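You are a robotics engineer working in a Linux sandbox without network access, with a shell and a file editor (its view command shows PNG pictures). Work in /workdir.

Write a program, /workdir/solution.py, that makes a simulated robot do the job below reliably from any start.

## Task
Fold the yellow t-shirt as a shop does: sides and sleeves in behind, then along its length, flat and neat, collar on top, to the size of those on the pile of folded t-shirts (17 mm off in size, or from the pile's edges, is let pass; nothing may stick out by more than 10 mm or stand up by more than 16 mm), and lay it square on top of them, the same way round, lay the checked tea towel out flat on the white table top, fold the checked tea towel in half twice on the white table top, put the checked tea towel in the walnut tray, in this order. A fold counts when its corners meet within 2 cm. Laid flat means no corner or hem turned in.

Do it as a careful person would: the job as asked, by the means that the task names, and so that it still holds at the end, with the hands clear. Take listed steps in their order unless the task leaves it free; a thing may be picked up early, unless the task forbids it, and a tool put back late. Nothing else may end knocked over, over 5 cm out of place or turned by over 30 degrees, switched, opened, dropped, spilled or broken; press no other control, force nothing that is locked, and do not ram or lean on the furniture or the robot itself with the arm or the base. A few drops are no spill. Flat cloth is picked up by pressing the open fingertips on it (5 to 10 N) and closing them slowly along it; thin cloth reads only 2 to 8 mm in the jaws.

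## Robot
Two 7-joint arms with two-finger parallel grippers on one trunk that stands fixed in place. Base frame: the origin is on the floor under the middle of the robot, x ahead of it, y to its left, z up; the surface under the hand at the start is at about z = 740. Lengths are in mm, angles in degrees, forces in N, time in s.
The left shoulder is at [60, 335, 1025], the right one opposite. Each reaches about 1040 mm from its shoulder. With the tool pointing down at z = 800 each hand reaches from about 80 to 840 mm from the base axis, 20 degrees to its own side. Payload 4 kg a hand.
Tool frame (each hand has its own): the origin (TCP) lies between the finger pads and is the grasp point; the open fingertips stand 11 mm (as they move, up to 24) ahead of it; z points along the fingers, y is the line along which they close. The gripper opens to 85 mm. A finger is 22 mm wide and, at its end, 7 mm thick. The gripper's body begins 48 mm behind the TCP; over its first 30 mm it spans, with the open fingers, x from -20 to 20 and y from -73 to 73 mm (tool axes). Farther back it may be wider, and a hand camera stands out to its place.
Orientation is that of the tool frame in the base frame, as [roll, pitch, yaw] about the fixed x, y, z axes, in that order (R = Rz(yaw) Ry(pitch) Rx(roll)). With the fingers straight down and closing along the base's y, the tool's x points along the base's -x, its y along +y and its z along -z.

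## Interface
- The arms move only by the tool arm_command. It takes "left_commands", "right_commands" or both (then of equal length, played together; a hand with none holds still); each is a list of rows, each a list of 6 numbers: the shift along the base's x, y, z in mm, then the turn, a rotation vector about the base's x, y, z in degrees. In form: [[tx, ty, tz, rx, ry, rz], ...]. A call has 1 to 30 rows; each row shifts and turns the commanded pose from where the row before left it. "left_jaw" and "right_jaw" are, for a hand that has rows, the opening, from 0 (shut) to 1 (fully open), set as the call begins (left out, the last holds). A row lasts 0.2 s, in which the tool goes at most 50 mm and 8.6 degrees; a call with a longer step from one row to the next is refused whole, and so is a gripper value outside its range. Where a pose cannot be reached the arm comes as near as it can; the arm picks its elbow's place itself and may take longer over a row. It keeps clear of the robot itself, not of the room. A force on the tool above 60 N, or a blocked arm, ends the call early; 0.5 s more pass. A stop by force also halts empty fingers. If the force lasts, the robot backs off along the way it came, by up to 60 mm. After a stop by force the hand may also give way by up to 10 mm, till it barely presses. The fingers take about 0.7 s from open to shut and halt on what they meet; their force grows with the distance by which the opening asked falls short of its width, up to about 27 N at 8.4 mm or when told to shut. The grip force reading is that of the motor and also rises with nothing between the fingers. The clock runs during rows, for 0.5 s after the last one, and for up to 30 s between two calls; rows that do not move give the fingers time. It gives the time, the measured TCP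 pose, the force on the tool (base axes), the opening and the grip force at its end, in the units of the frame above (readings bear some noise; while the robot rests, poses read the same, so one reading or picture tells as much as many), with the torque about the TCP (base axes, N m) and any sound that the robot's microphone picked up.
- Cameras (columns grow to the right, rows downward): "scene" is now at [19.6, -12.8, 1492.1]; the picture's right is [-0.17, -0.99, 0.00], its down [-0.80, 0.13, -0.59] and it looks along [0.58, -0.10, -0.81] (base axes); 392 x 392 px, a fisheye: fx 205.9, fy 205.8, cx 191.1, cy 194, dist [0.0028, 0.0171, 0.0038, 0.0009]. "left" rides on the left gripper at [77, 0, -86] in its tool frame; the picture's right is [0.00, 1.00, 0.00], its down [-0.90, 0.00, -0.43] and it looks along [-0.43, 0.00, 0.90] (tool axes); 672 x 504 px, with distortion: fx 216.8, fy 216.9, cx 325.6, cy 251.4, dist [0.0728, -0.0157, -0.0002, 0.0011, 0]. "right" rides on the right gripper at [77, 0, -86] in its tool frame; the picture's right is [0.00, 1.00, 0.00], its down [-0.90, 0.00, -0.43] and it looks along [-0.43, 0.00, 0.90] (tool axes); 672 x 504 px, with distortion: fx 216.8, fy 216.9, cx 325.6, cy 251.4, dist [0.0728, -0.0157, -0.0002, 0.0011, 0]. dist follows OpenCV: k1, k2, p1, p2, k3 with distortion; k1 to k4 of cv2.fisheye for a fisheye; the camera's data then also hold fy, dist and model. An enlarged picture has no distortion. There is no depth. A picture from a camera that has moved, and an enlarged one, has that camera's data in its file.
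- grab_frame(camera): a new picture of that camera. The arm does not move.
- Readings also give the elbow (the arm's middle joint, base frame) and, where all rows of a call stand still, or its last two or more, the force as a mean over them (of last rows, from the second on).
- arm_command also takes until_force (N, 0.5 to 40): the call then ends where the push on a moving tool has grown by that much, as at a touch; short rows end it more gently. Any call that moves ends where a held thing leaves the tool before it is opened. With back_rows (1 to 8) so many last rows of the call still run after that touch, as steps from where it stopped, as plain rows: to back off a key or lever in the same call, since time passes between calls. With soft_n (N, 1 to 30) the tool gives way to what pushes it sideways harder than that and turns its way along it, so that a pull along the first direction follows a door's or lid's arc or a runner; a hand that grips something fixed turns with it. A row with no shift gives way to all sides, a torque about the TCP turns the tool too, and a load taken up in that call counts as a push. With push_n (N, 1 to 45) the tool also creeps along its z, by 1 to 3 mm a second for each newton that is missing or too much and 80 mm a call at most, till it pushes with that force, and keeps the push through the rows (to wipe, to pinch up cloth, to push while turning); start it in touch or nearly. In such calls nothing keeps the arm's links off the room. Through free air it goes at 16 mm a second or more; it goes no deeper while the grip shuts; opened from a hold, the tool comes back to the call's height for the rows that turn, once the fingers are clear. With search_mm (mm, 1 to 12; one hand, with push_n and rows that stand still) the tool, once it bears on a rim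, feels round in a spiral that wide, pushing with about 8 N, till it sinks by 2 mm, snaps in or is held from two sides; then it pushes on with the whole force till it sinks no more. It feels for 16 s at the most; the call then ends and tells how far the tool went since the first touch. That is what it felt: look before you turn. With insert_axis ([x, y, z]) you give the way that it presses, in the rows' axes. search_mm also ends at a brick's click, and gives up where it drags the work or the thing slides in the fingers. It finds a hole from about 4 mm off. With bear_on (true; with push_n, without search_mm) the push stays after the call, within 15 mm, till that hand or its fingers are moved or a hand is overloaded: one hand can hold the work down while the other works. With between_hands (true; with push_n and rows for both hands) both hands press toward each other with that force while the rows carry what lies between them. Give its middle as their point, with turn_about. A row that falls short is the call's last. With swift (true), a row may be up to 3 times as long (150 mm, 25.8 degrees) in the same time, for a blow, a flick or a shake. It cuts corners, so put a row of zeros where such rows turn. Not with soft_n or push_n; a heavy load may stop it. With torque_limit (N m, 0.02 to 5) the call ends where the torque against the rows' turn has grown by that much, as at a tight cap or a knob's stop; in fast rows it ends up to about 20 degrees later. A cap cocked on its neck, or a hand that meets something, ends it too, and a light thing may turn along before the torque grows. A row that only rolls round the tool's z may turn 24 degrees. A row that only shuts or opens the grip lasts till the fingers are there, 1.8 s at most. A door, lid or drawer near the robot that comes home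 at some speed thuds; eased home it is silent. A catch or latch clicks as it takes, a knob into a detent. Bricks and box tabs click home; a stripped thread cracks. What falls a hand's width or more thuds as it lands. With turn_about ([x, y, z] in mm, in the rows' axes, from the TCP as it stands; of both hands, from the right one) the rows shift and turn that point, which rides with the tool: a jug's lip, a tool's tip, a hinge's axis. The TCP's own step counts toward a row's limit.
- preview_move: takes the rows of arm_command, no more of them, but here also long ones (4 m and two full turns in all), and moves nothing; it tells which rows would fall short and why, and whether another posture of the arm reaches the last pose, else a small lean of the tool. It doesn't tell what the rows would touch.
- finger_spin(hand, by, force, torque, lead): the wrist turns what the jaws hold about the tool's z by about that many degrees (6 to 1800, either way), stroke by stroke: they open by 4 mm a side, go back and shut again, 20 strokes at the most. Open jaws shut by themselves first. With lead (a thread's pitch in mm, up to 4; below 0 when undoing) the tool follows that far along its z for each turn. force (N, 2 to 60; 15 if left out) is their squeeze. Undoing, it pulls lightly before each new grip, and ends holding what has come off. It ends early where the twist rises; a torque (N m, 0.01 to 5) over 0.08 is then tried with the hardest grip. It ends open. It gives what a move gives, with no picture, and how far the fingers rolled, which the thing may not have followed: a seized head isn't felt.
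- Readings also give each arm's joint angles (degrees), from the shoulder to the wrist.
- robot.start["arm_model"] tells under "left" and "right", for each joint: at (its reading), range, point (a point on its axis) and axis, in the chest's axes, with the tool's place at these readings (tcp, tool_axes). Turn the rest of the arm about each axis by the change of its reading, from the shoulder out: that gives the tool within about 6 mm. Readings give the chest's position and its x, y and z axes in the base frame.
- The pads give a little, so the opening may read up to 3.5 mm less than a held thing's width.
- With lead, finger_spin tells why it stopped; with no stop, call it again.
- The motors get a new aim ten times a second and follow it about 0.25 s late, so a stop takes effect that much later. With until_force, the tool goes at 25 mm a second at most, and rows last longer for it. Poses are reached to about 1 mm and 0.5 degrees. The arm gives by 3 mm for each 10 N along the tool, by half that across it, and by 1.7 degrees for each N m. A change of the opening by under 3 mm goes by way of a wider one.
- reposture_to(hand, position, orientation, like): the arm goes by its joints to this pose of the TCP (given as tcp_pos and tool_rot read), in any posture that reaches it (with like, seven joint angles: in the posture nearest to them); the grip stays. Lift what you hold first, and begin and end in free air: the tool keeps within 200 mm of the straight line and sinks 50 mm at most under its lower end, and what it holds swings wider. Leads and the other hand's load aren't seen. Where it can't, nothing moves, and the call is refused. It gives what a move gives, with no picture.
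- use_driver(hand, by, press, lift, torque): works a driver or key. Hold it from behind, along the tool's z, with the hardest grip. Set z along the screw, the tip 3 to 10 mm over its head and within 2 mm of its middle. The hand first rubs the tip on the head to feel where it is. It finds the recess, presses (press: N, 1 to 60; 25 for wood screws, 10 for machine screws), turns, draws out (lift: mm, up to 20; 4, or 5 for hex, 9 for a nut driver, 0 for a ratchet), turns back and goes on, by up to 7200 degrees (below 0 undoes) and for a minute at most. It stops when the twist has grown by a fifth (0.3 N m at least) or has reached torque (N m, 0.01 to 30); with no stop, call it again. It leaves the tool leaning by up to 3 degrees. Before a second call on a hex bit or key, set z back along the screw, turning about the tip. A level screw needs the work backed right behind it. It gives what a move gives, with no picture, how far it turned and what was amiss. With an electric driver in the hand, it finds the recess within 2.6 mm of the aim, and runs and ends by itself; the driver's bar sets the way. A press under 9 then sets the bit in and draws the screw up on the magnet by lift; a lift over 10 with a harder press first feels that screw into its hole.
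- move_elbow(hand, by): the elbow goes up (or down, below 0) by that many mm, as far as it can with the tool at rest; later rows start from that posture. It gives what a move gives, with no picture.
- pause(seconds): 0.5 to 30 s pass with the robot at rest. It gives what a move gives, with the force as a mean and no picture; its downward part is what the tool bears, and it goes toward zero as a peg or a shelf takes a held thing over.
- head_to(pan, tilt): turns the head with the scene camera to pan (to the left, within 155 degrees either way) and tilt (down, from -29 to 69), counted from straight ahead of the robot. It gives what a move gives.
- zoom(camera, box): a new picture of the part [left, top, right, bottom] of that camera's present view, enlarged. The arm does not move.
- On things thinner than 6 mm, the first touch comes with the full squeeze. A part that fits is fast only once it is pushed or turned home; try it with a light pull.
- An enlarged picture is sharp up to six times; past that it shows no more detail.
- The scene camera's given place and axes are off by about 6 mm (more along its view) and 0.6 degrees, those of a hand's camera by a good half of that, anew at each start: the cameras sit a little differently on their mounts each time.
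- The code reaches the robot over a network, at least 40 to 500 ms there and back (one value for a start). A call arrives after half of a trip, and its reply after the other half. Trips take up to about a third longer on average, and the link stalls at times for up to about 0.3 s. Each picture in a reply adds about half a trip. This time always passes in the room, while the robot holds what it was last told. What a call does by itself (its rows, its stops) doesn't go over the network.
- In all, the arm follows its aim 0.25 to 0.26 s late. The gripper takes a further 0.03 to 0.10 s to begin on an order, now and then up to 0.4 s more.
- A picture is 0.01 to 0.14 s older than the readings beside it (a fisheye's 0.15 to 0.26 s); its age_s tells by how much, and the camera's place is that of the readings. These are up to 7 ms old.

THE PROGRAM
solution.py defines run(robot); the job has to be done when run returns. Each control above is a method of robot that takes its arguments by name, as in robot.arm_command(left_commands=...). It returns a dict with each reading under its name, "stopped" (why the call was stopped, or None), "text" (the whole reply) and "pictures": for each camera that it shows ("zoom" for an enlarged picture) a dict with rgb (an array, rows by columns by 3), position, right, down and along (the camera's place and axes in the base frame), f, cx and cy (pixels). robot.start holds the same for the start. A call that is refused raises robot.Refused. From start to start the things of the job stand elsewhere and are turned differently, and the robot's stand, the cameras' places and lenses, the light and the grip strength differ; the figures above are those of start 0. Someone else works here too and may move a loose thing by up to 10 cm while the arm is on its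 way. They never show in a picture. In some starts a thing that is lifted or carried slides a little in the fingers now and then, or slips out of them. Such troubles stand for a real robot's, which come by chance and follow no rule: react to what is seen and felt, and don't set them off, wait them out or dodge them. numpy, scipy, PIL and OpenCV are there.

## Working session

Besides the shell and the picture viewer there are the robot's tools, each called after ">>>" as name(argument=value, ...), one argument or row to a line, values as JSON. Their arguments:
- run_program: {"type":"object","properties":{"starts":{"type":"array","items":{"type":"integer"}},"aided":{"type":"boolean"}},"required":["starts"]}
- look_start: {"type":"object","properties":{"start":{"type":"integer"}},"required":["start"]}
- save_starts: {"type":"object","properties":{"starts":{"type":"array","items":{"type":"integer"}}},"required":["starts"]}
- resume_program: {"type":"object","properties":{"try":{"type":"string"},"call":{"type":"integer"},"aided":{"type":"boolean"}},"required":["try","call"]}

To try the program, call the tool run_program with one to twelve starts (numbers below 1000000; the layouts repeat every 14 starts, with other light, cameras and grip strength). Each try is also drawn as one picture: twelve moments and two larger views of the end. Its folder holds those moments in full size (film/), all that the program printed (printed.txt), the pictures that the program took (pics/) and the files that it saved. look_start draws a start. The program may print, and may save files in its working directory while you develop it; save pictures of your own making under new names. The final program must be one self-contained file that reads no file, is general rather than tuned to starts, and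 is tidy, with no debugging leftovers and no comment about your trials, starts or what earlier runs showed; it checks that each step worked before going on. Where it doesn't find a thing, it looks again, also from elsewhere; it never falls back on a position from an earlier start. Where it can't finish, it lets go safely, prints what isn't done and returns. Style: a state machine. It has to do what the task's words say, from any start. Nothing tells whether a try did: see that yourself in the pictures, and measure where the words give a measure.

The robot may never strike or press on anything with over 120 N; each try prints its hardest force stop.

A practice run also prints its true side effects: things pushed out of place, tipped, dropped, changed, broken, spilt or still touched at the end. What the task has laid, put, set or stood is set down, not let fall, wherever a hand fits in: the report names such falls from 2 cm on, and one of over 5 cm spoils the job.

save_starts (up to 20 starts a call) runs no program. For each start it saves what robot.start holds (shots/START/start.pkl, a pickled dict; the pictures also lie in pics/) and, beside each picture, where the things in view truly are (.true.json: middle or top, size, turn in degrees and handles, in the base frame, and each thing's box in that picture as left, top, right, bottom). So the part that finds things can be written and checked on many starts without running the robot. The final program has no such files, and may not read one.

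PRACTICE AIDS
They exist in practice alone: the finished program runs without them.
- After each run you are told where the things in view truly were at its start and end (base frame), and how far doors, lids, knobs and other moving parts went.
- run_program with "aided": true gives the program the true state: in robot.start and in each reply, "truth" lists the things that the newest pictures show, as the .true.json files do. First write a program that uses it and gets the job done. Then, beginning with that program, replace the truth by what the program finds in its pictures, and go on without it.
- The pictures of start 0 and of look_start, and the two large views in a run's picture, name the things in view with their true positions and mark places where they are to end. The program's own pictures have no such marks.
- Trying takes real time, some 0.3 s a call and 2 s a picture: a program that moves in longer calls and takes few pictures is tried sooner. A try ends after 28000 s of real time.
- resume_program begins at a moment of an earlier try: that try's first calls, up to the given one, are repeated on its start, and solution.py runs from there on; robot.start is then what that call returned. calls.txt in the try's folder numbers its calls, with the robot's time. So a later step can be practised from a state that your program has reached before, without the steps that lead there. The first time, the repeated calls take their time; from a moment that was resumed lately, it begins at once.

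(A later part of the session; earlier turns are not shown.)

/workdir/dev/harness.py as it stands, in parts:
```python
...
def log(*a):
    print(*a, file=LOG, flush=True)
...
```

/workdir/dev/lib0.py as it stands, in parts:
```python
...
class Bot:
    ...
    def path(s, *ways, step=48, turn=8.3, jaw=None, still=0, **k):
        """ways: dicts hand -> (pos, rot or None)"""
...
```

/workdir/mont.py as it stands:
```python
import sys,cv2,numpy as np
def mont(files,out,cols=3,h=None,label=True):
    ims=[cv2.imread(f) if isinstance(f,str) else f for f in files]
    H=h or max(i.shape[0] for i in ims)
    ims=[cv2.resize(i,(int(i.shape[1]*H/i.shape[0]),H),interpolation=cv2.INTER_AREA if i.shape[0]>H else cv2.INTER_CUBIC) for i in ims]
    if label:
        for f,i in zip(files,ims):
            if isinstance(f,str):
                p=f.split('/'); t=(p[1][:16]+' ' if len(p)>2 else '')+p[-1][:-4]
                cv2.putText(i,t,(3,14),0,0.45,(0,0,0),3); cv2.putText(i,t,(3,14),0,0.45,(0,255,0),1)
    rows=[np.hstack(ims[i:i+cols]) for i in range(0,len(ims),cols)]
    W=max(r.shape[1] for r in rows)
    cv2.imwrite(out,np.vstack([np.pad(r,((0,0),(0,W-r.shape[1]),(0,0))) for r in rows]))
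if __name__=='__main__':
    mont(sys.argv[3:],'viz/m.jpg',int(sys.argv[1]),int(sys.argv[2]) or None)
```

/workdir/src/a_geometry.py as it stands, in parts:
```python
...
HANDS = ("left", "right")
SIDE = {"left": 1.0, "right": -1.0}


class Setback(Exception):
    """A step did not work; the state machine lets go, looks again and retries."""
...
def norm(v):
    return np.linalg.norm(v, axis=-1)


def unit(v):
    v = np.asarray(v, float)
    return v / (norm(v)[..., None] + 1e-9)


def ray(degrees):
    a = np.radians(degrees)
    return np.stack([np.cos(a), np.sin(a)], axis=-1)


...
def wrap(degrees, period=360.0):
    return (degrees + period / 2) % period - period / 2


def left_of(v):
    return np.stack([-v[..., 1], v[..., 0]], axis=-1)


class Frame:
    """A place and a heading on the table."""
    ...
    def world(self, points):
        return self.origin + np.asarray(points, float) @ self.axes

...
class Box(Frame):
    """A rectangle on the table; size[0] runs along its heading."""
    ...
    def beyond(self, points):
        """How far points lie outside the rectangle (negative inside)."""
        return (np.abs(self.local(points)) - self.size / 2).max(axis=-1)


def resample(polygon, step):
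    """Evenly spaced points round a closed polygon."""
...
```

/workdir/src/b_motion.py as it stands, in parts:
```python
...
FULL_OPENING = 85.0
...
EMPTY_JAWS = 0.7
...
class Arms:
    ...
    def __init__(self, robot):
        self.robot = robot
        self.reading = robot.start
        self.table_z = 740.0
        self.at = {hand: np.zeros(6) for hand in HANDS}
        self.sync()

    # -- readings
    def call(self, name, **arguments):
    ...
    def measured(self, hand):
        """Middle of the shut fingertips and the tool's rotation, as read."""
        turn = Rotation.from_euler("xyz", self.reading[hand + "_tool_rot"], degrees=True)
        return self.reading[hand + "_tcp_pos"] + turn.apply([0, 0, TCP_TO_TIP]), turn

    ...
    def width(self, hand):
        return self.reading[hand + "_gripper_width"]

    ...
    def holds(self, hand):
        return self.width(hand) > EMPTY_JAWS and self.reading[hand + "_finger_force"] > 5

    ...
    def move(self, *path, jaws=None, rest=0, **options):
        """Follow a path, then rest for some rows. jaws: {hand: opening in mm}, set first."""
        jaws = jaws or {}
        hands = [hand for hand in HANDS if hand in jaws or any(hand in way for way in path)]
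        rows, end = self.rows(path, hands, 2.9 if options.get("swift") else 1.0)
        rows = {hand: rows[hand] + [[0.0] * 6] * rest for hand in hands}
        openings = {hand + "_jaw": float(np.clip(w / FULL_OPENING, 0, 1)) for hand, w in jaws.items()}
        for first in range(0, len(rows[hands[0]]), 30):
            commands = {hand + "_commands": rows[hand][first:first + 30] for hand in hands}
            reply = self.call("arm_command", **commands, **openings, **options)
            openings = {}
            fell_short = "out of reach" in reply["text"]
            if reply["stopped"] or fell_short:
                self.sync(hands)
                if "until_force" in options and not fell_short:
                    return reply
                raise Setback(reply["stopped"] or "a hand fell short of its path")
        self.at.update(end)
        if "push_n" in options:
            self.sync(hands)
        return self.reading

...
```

View /workdir/viz/m.jpg

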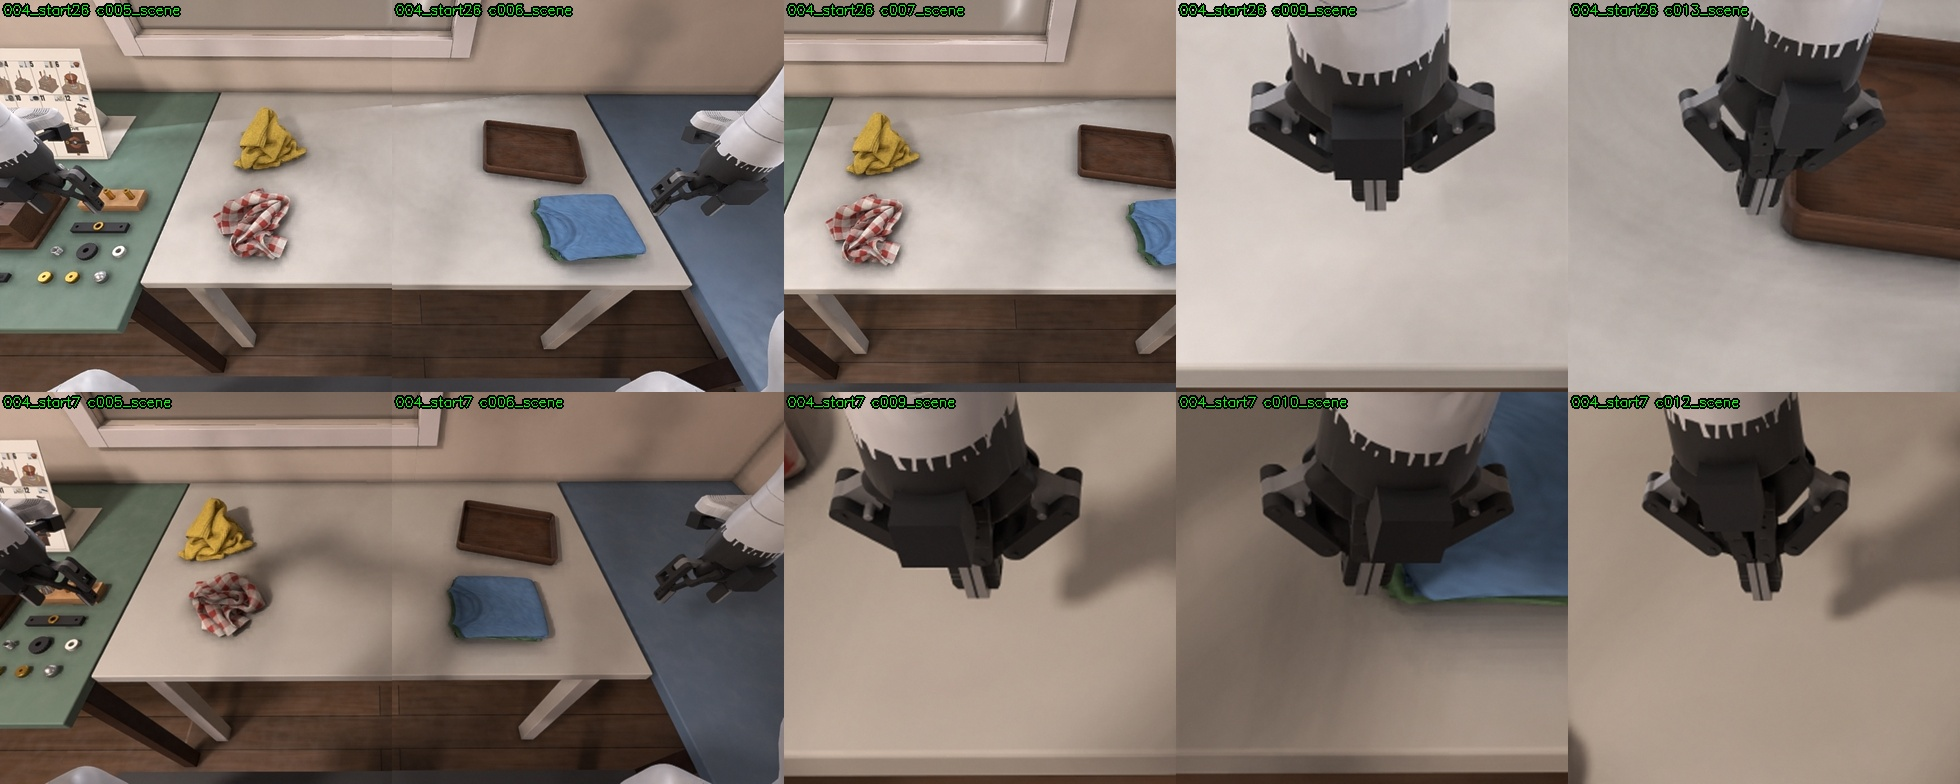

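```bash
cd /workdir; cat > src/c_vision.py <<'EOF'
# ---------------------------------------------------------------- head camera

class Picture:
    """An enlarged picture, which has no distortion, with its camera's corrected place."""

    def __init__(self, data, correction):
        self.data = data
        self.position = data["position"] + correction[:3]
        axes = np.array([data["right"], data["down"], data["along"]])
        self.axes = Rotation.from_rotvec(correction[3:], degrees=True).apply(axes)

    def pixels(self, points):
        seen = (points - self.position) @ self.axes.T
        return seen[..., :2] / seen[..., 2:] * self.data["f"] + [self.data["cx"], self.data["cy"]]

    def colours(self, points):
        """Colours at a grid of points in space, and which of the points are in the picture."""
        rgb = self.data["rgb"]
        pixels = self.pixels(points).astype(np.float32)
        inside = ((pixels >= 0) & (pixels <= np.array(rgb.shape[1::-1]) - 1)).all(axis=-1)
        return cv2.remap(rgb, pixels, None, cv2.INTER_CUBIC, borderMode=cv2.BORDER_REPLICATE), inside


class TopView:
    """A part of the table redrawn as from above: far is up, left is left."""

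    def __init__(self, low, high, mm, height, camera):
        self.high, self.mm, self.height, self.camera = np.array(high, float), mm, height, camera
        self.shape = tuple(np.ceil((self.high - low) / mm).astype(int))
        self.points = self.high - np.moveaxis(np.indices(self.shape), 0, -1) * mm
        self.rgb = self.value = self.warmth = self.yellowness = None

    def paint(self, rgb):
        """Take colours that are scaled so that the table is grey."""
        self.rgb = rgb
        logs = np.log(cv2.GaussianBlur(rgb, (0, 0), 0.8) + 0.03)
        self.value = rgb.max(axis=-1)
        self.warmth = logs[..., 0] - logs[..., 1]
        self.yellowness = logs[..., 1] - logs[..., 2]

    def place(self, columns_rows):
        return self.high - np.asarray(columns_rows, float)[..., ::-1] * self.mm

    def pixel(self, points):
        return ((self.high - points) / self.mm)[..., ::-1]

    def read(self, image, points):
        at = np.moveaxis(self.pixel(np.atleast_2d(points))[..., ::-1], -1, 0)
        return ndimage.map_coordinates(image, at, order=0 if image.dtype == bool else 1, mode="nearest")

    def disc(self, radius):
        size = 2 * max(1, round(radius / self.mm)) + 1
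        return cv2.getStructuringElement(cv2.MORPH_ELLIPSE, (size, size))

    def opened(self, mask, radius):
        return cv2.morphologyEx(mask.astype(np.uint8), cv2.MORPH_OPEN, self.disc(radius)) > 0

    def closed(self, mask, radius):
        return cv2.morphologyEx(mask.astype(np.uint8), cv2.MORPH_CLOSE, self.disc(radius)) > 0

    def grown(self, mask, radius):
        return cv2.dilate(mask.astype(np.uint8), self.disc(radius)) > 0

    def blurred(self, image, sigma):
        return cv2.GaussianBlur(image.astype(np.float32), (0, 0), sigma / self.mm)

    def area(self, mask):
        return mask.sum() * self.mm ** 2

    def outline(self, mask, step=2.0):
        """The mask's border, counter-clockwise as seen from above."""
        contours, _ = cv2.findContours(mask.astype(np.uint8), cv2.RETR_EXTERNAL, cv2.CHAIN_APPROX_NONE)
        border = self.place(max(contours, key=cv2.contourArea)[:, 0])
        if cv2.contourArea(border.astype(np.float32), oriented=True) < 0:
            border = border[::-1]
        border = resample(ndimage.gaussian_filter1d(border, 1.5, axis=0, mode="wrap"), step)
        return border + outward(border) * self.mm / 2

    def at_height(self, points, height):
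        """Where things seen at these points are, if they are that high over the table."""
        shrink = (self.camera[2] - np.asarray(height, float)) / (self.camera[2] - self.height)
        return self.camera[:2] + (points - self.camera[:2]) * shrink[..., None]

    def footprint(self, mask, near_height, far_height):
        """Outline of a thick thing: its near side is seen at its foot, its far side at its top."""
        border = self.outline(mask)
        facing = (outward(border) * unit(border - self.camera[:2])).sum(axis=1)
        return self.at_height(border, np.interp(facing, [-0.15, 0.15], [near_height, far_height]))


def outward(border, reach=3):
    return -left_of(unit(np.roll(border, -reach, axis=0) - np.roll(border, reach, axis=0)))


def main_patch(mask, weight=None):
    """The connected part of a mask with the most weight, holes filled."""
    labels, count = ndimage.label(mask)
    if count == 0:
        return mask
    sums = ndimage.sum_labels(mask if weight is None else weight, labels, range(1, count + 1))
    return ndimage.binary_fill_holes(labels == 1 + sums.argmax())


class Eye:
    """Looks with the head camera, which is aimed once and then calibrated on the fingertips."""

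    def __init__(self, arms):
        self.arms = arms
        self.correction = np.zeros(6)
        self.grey = None
        arms.call("head_to", pan=0, tilt=50)
        self.wide = arms.call("grab_frame", camera="scene")["pictures"]["scene"]

    def camera(self):
        """The camera's place, its height counted from the table."""
        return self.wide["position"] + self.correction[:3] - [0, 0, self.arms.table_z]

    def picture(self, points):
        """An enlarged picture that shows these points in space."""
        wide = self.wide
        seen = (points - wide["position"]) @ np.array([wide["right"], wide["down"], wide["along"]]).T
        angle = np.arctan2(norm(seen[:, :2]), seen[:, 2])
        bent = angle * (1 + sum(k * angle ** (2 * i + 2) for i, k in enumerate(wide["dist"])))
        pixels = unit(seen[:, :2]) * bent[:, None] * wide["f"] + [wide["cx"], wide["cy"]]
        middle = (pixels.min(axis=0) + pixels.max(axis=0)) / 2
        half = max(28, np.ptp(pixels, axis=0).max() / 2 + 4)
        box = np.clip(np.r_[middle - half, middle + half], 0, len(wide["rgb"])).round()
        reply = self.arms.call("zoom", camera="scene", box=box.astype(int).tolist())
        return Picture(reply["pictures"]["zoom"], self.correction)

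    def top_view(self, low, high, mm=1.0, height=0.0, tile=400.0):
        """Put a top view together from pictures that each show about tile mm of the table."""
        low, high = np.array(low, float), np.array(high, float)
        counts = np.ceil((high - low) / [1.25 * tile, tile]).astype(int)
        pictures = []
        for cell in np.ndindex(*counts):
            corners = low + (cell + np.array([[0, 0], [0, 1], [1, 0], [1, 1]])) * (high - low) / counts
            pictures.append(self.picture(np.c_[corners, [self.arms.table_z + height] * 4]))
        return self.compose(pictures, TopView(low, high, mm, height, self.camera()))

    def compose(self, pictures, view):
        points = np.dstack([view.points, np.full(view.shape, self.arms.table_z + view.height)])
        rgb = np.ones(view.shape + (3,), np.float32)
        nearest = np.full(view.shape, np.inf)
        for picture in pictures:
            colours, inside = picture.colours(points)
            off_centre = np.abs(picture.pixels(points) - len(picture.data["rgb"]) / 2).max(axis=-1)
            better = inside & (off_centre < nearest)
            if better.any():
                rgb[better] = colours[better] / self.table_colour(colours[inside])
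                nearest[better] = off_centre[better]
        view.paint(rgb)
        return view

    def table_colour(self, colours):
        """The table's colour among these: the commonest bright tint at first, later the like of it."""
        colours = colours[::5] + 1.0
        tints = -np.diff(np.log(colours), axis=1)
        if self.grey is None:
            bright = colours.min(axis=1) >= np.median(colours.min(axis=1))
            self.grey = np.median(colours[bright], axis=0)
        alike = norm(tints + np.diff(np.log(self.grey))) < 0.08
        return np.median(colours[alike], axis=0) if alike.mean() > 0.03 else self.grey

    def fingertip(self, hand):
        """(picture data, true point, its pixel) for the end of the dark line between the shut pads."""
        tip, turn = self.arms.measured(hand)
        side, across, down = turn.as_matrix().T
        mark, mm = tip - 11 * side, 0.25
        picture = self.picture(mark + np.array([[-25], [25]]))
        grid = np.arange(-45, 30, mm)[:, None, None] * down + np.arange(-30, 30, mm)[:, None] * across
        grey = cv2.GaussianBlur(picture.colours(mark + grid)[0].mean(axis=-1), (0, 0), 1) + 8
        ridge = np.minimum(np.roll(grey, 9, axis=1), np.roll(grey, -9, axis=1)) - grey
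        ridge[:, :9] = ridge[:, -9:] = 0
        row, column = np.unravel_index(ndimage.uniform_filter1d(ridge, 72, axis=0).argmax(), ridge.shape)
        line = ridge[:, max(0, column - 2):column + 3].max(axis=1)
        strength = np.median(line[max(0, row - 30):row + 30])
        if strength < 0.12 * grey[row, column]:
            return None
        end = row + np.argmax(np.cumsum(line[row:] - strength / 2))
        return picture.data, mark, picture.pixels(mark + grid[end, column])

    def calibrate(self, sightings):
        def errors(correction):
            misses = [(Picture(data, correction).pixels(mark) - pixel) / data["f"] * norm(mark - data["position"])
                      for data, mark, pixel in sightings]
            return np.r_[np.ravel(misses) / 0.6, correction / [7, 7, 7, 0.7, 0.7, 0.7]]

        self.correction = optimize.least_squares(errors, self.correction, loss="soft_l1", f_scale=1.5).x


# ---------------------------------------------------------------- finding things

def fit_box(border):
    """The rectangle that a roughly rectangular outline follows; its heading runs along its length."""
    (x, y), size, angle = cv2.minAreaRect(border.astype(np.float32))
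    box = Box((x, y), angle, size) if size[0] >= size[1] else Box((x, y), angle + 90, size[::-1])

    def errors(v):
        return Box(v[:2], v[2], v[3:]).beyond(border)

    v = optimize.least_squares(errors, np.r_[box.origin, box.angle, box.size], loss="cauchy", f_scale=2).x
    return Box(v[:2], v[2], v[3:])


def bounding_box(border, angle):
    local = Frame((0, 0), angle).local(border)
    middle = (local.min(axis=0) + local.max(axis=0)) / 2
    return Box(Frame((0, 0), angle).world(middle), angle, np.ptp(local, axis=0))


def find_table(view):
    white = main_patch(view.opened((np.hypot(view.warmth, view.yellowness) < 0.09) & (view.value > 0.45), 8))
    if view.area(white) < 2e5:
        raise Setback("the white table top is not in view")
    near = np.percentile(view.points[white][:, 0], 0.3) + 8
    front = view.points[white & (view.points[..., 0] < near + 450)]
    right, left = np.percentile(front[:, 1], [0.3, 99.7])
    depth = min(TABLE_DEPTH, view.points[white][:, 0].max() - near)
    return Box((near + depth / 2, (left + right) / 2), 0, (depth, left - right))


def shirt_mask(view, table):
    yellow = (view.yellowness > 0.45) & (view.yellowness > 1.5 * view.warmth) & (view.warmth > -0.1)
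    return main_patch(view.opened(yellow & (table.beyond(view.points) < 60), 1.5))


def red_checks(view):
    return (view.warmth > 0.55) & (view.yellowness < 0.4 * view.warmth) & (view.value > 0.45)


def find_tray(view, table):
    brown = (view.warmth > 0.15) & (view.yellowness > 0.02) & (view.yellowness < 0.5) & (view.value < 0.72)
    wood = main_patch(view.opened(view.closed(brown & (table.beyond(view.points) < 25), 4), 14))
    if view.area(wood) < 2.5e4:
        raise Setback("the tray is not in view")
    hull = np.zeros(view.shape, np.uint8)
    cv2.fillConvexPoly(hull, cv2.convexHull(np.argwhere(wood)[:, ::-1].astype(np.int32)), 1)
    return fit_box(view.footprint(hull > 0, 0, TRAY_HEIGHT))


def collar_first(border):
    """The rectangle round a folded shirt, headed toward the end that the shoulders and neck notch."""
    angle = fit_box(border).angle
    for _ in range(2):
        box = bounding_box(border, angle)
        local = box.local(border)
        sides = [local[(abs(local[:, 0]) < 0.36 * box.size[0]) & (sign * local[:, 1] > 0.3 * box.size[1])]
                 for sign in (1, -1)]
        slopes = [np.polyfit(*side.T, 1)[0] for side in sides if len(side) > 5]
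        angle += np.degrees(np.arctan(np.mean(slopes or [0])))
    box = bounding_box(border, angle)
    local = box.local(border)
    notch = [-box.beyond(border[sign * local[:, 0] > 0.3 * box.size[0]]).mean() for sign in (1, -1)]
    return bounding_box(border, wrap(angle + (180 if notch[1] > notch[0] else 0)))


def find_pile(view, table, height):
    tint = np.hypot(view.warmth, view.yellowness)
    cool = (tint > 0.2) & (view.warmth < 0) & (table.beyond(view.points) < -8)
    pile = main_patch(view.opened(cool, 12))
    if view.area(pile) < 2e4:
        raise Setback("the pile is not in view")
    hue = np.degrees(np.arctan2(view.yellowness, -view.warmth))
    top = main_patch(view.opened(cool & view.grown(pile, 12) & (abs(hue - np.median(hue[pile])) < 35), 2))
    return collar_first(view.footprint(top, height - 18, height - 6))


EOF
python3 - <<'EOF'
import re
s=open('/workdir/src/a_geometry.py').read()
s=s.replace('''SIDE = {"left": 1.0, "right": -1.0}
''','''SIDE = {"left": 1.0, "right": -1.0}
TABLE_DEPTH = 690.0
TRAY_HEIGHT, TRAY_FLOOR = 30.0, 6.0
''')
open('/workdir/src/a_geometry.py','w').write(s)
s=open('/workdir/src/b_motion.py').read()
s=s.replace('''return self.width(hand) > EMPTY_JAWS and self.reading[hand + "_finger_force"] > 5''','''return EMPTY_JAWS < self.width(hand) and self.jaws[hand] == 0''')
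s=s.replace('''        self.at = {hand: np.zeros(6) for hand in HANDS}
''','''        self.at = {hand: np.zeros(6) for hand in HANDS}
        self.jaws = dict.fromkeys(HANDS, FULL_OPENING)
''')
s=s.replace('''        jaws = jaws or {}
''','''        jaws = jaws or {}
        self.jaws.update(jaws)
''')
open('/workdir/src/b_motion.py','w').write(s)
EOF
cat > dev/off.py <<'EOF'
import sys, glob, json, pickle, re, os
sys.path.insert(0, '/workdir')
exec(compile(''.join(open(f).read() for f in sorted(glob.glob('/workdir/src/*.py'))), 'SRC', 'exec'))
from mont import mont
def loadpic(f):
    d = json.load(open(f[:-4] + '.json'))
    d = {k: (np.array(v) if isinstance(v, list) else v) for k, v in d.items()}
    d['rgb'] = cv2.imread(f)[:, :, ::-1].copy(); return d
class A0: table_z = 740.0
def offeye(d, corr=None):
    e = Eye.__new__(Eye); e.arms = A0(); e.correction = np.zeros(6) if corr is None else corr; e.grey = None; e.wide = d; return e
def bgr(view, g=150): return np.clip(view.rgb[:, :, ::-1] * g, 0, 255).astype(np.uint8).copy()
def poly(im, view, pts, c=(0, 255, 0), closed=True, t=1):
    cv2.polylines(im, [np.round(view.pixel(np.asarray(pts)) * 8).astype(np.int32)], closed, c, t, cv2.LINE_AA, 3)
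def dot(im, view, p, c=(255, 0, 0), txt=None, r=3):
    q = tuple(int(round(v)) for v in view.pixel(np.asarray(p))); cv2.circle(im, q, r, c, -1)
    if txt: cv2.putText(im, txt, (q[0] + 4, q[1] - 4), 0, 0.5, c, 1, cv2.LINE_AA)
def label(im, t, row=0):
    cv2.putText(im, t, (3, 14 + 16 * row), 0, 0.5, (0, 0, 0), 3); cv2.putText(im, t, (3, 14 + 16 * row), 0, 0.5, (0, 255, 0), 1); return im
np.set_printoptions(precision=1, suppress=True, linewidth=200)
EOF
cat > dev/t1.py <<'EOF'
exec(open('/workdir/dev/off.py').read())
ims=[]; C={}
PT={1:(478,-412,4),3:(492,-458,4),12:(488,-487,3),7:(511,-268,-2),11:(475,-215,2)}
TT={1:(789,-297,-3),3:(769,-449,2),12:(755,-424,80),7:(788,-356,76),11:(739,-219,90)}
for s in (1,3,12,15,17,26,7,11,21,25,29,31):
    f=sorted(glob.glob(f'runs/004_start{s}/c*.png')); P=[loadpic(x) for x in f[:8]]
    L=open(f'runs/004_start{s}/log.txt').read()
    pos=[np.array(eval(x)) for x in re.findall(r'\n      [lr] (\[.*?\])',L)][2:6]
    e=offeye(P[0]); S=[]
    for p,d in zip(pos,P[4:]):
        e.arms.measured=lambda h:(p-[0,0,24],Rotation.from_euler('xyz',[180,0,0],degrees=True)); e.picture=lambda pts:Picture(d,e.correction)
        r=e.fingertip('left')
        if r: S.append(r)
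    e.calibrate(S); C[s]=e.correction
    res=np.ravel([(Picture(d,e.correction).pixels(m)-px)/d['f']*norm(m-d['position']) for d,m,px in S])
    v=e.compose([Picture(d,e.correction) for d in (P[3],P[1],P[2])],TopView((300,-850),(1100,800),2,0,e.camera()))
    t=find_table(v); tr=find_tray(v,t); pl=find_pile(v,t,42)
    print(s,len(S),e.correction,'res',abs(res).max().round(1),'table',t.origin,t.size,'tray',tr.origin-TT[s%14][:2],round(wrap(tr.angle-TT[s%14][2],180),1),tr.size,'pile',pl.origin-PT[s%14][:2],round(pl.angle-90-PT[s%14][2],1),pl.size)
    im=bgr(v)
    for b in (t,tr,pl): poly(im,v,b.corners())
    poly(im,v,v.outline(shirt_mask(v,t)),(255,0,0)); ims.append(im)
pickle.dump(C,open('dev/corr4.pkl','wb'))
mont(ims[5:7],'viz/m.jpg',2)
EOF
python3 dev/t1.py
```

```text
1 4 [-11.1  -2.9   4.2  -0.    0.2  -0.2] res 0.3 table [673. -41.] [ 690. 1186.] tray [-1.5 -0.1] -0.2 [266.7 196.5] pile [1.3 1. ] 1.2 [216.6 175.7]
3 4 [ 2.8  3.7 -9.3 -0.3 -0.2  0.3] res 0.3 table [671. -87.] [ 690. 1186.] tray [-1.8  1.4] 0.2 [265.2 191.9] pile [0.3 3.2] 1.0 [213.7 175.7]
12 4 [-3.5 -3.3  2.7 -0.4 -0.4 -0.1] res 0.1 table [673. -89.] [ 690. 1186.] tray [-1.3  0.5] 0.1 [269.3 192.8] pile [0.2 2.9] 1.9 [215.  177.8]
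15 4 [-12.3   0.1   3.2  -0.4   0.4   0.2] res 0.2 table [673. -39.] [ 690. 1186.] tray [-2.  1.] -0.2 [265.7 194.5] pile [0.3 2.2] 1.2 [216.4 176.7]
17 4 [ 1.1 -6.8 -0.6 -0.6 -0.3  0. ] res 0.2 table [677. -88.] [ 690. 1188.] tray [-2.3  0.8] 0.2 [265.9 192.3] pile [0.3 2.2] 1.1 [215.1 177.5]
26 4 [-8.2  4.6  3.1 -0.4 -0.1 -0.1] res 0.3 table [673. -89.] [ 690. 1186.] tray [-2.2  0.9] 0.1 [267.9 191. ] pile [-0.7  3.4] 1.5 [213.8 175.2]
7 4 [-2.5 -3.2 -5.6  0.1 -0.1 -0.2] res 0.3 table [679.  10.] [ 690. 1188.] tray [-2.   0.6] -0.2 [271.1 190.3] pile [-0.3  0.5] 1.2 [217.7 175.4]
11 4 [ 4.4  2.1 -3.6 -0.  -0.1 -0.1] res 0.4 table [673. 110.] [ 690. 1188.] tray [-1.6  1.3] 0.4 [269.1 190.7] pile [0.1 1.1] 2.2 [219.9 177.9]
21 4 [-6.9  0.7  4.2 -0.2 -0.2  0.6] res 0.2 table [673.  10.] [ 690. 1188.] tray [-1.9  1.2] -0.1 [270.1 190.1] pile [0.  1.2] 1.4 [219.2 177.9]
25 4 [-3.4  2.3 -6.8  0.1  0.4 -0.3] res 0.2 table [673. 110.] [ 690. 1184.] tray [-1.5  1.5] 0.3 [269.5 191.3] pile [0.2 1. ] 1.7 [218.1 175.2]
29 4 [  4.5   6.3 -15.4   0.5  -0.7   0.3] res 0.4 table [673. -38.] [ 690. 1184.] tray [-1.9  0.7] -0.3 [265.6 194.1] pile [-0.3  2.5] 1.2 [214.6 175.9]
31 4 [ 5.9 -1.6 -8.5 -0.3 -0.2 -0.6] res 0.3 table [675. -89.] [ 690. 1186.] tray [-1.6  0.9] 0.1 [267.2 191.8] pile [0.4 3.1] 1.1 [214.2 175.9]
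```

View /workdir/viz/m.jpg

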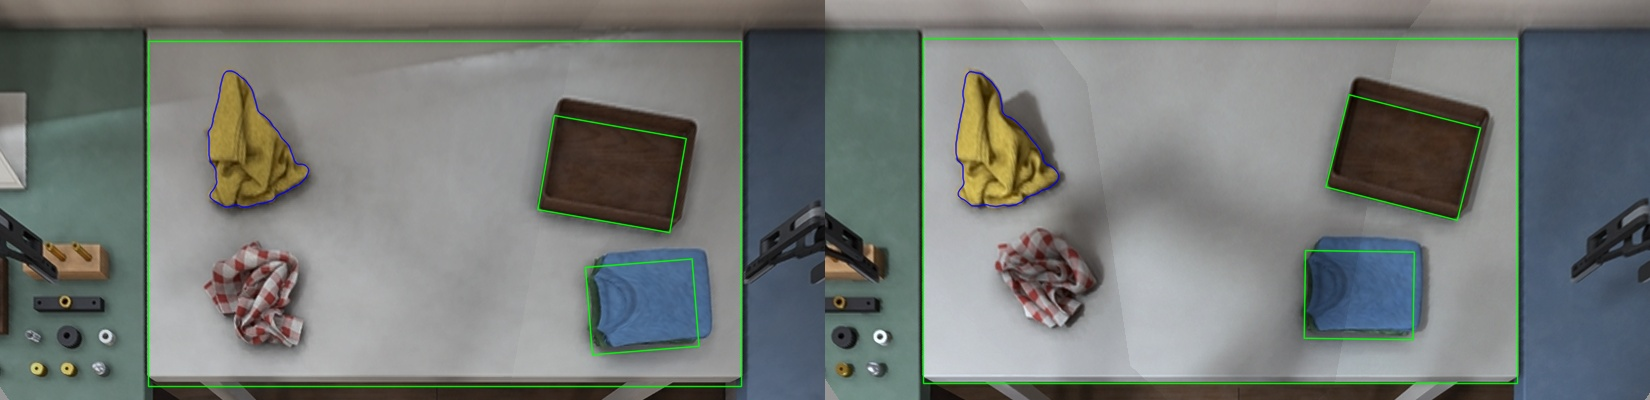

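```bash
cd /workdir; python3 - <<'EOF'
s=open('/workdir/src/c_vision.py').read()
s=s.replace('''    near = np.percentile(view.points[white][:, 0], 0.3) + 8
''','''    near = np.median(np.where(white, view.points[..., 0], np.inf).min(axis=0)[white.any(axis=0)]) + 14
''')
s=s.replace("view.footprint(top, height - 18, height - 6)","view.footprint(top, height - 11, height - 11)")
open('/workdir/src/c_vision.py','w').write(s)
EOF
cat > src/d_towel_vision.py <<'EOF'
# ---------------------------------------------------------------- reading the towel

def towel_mask(view, table):
    """Red and pink checks, and the white ones that lie between them."""
    red = view.opened(red_checks(view) & (table.beyond(view.points) < 60), 1.5)
    tinted = (view.warmth > 0.14) & (view.yellowness < 0.55 * view.warmth) & (view.value > 0.3)
    tinted = view.opened(tinted & view.grown(red, 1.3 * CHECK), 1).astype(np.uint8)
    half = round(0.68 * CHECK / view.mm)
    padded = np.pad(tinted, half + 1)
    bridged = padded.copy()
    for angle in range(0, 180, 10):
        line = np.zeros((2 * half + 1, 2 * half + 1), np.uint8)
        end = np.round(half * ray(angle)).astype(int)
        cv2.line(line, (half - end).tolist(), (half + end).tolist(), 1)
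        bridged |= cv2.morphologyEx(padded, cv2.MORPH_CLOSE, line | line[::-1, ::-1])
    return main_patch(bridged[half + 1:-half - 1, half + 1:-half - 1] > 0, red)


EOF
sed -i 's/^TABLE_DEPTH = 690.0/TABLE_DEPTH = 690.0\nCHECK = 24.0/' src/a_geometry.py
cat > dev/t2.py <<'EOF'
exec(open('/workdir/dev/off.py').read())
C=pickle.load(open('dev/corr4.pkl','rb')); ims=[]
for s,n,lo,hi in ((21,(26,27),(420,-20),(700,500)),(11,(26,27),(420,60),(700,580)),(11,(42,),(370,-130),(650,390)),(29,(26,27),(400,-120),(680,400)),(31,(26,27),(400,-120),(680,400)),(7,(26,27),(400,0),(680,520))):
    e=offeye(loadpic(f'runs/004_start{s}/c004_scene.png'),C[s])
    e.table_colour(loadpic(f'runs/004_start{s}/c007_scene.png')['rgb'][110:280].reshape(-1,3))
    v=e.compose([Picture(loadpic(f'runs/004_start{s}/c{k:03d}_scene.png'),e.correction) for k in n],TopView(lo,hi,0.8,0,e.camera()))
    m=towel_mask(v,Box((699,0),0,(690,1400)))
    im=bgr(v); poly(im,v,v.outline(m)); ims.append(im)
mont(ims,'viz/m.jpg',2)
EOF
python3 dev/t2.py
```

```text
(no output)
```

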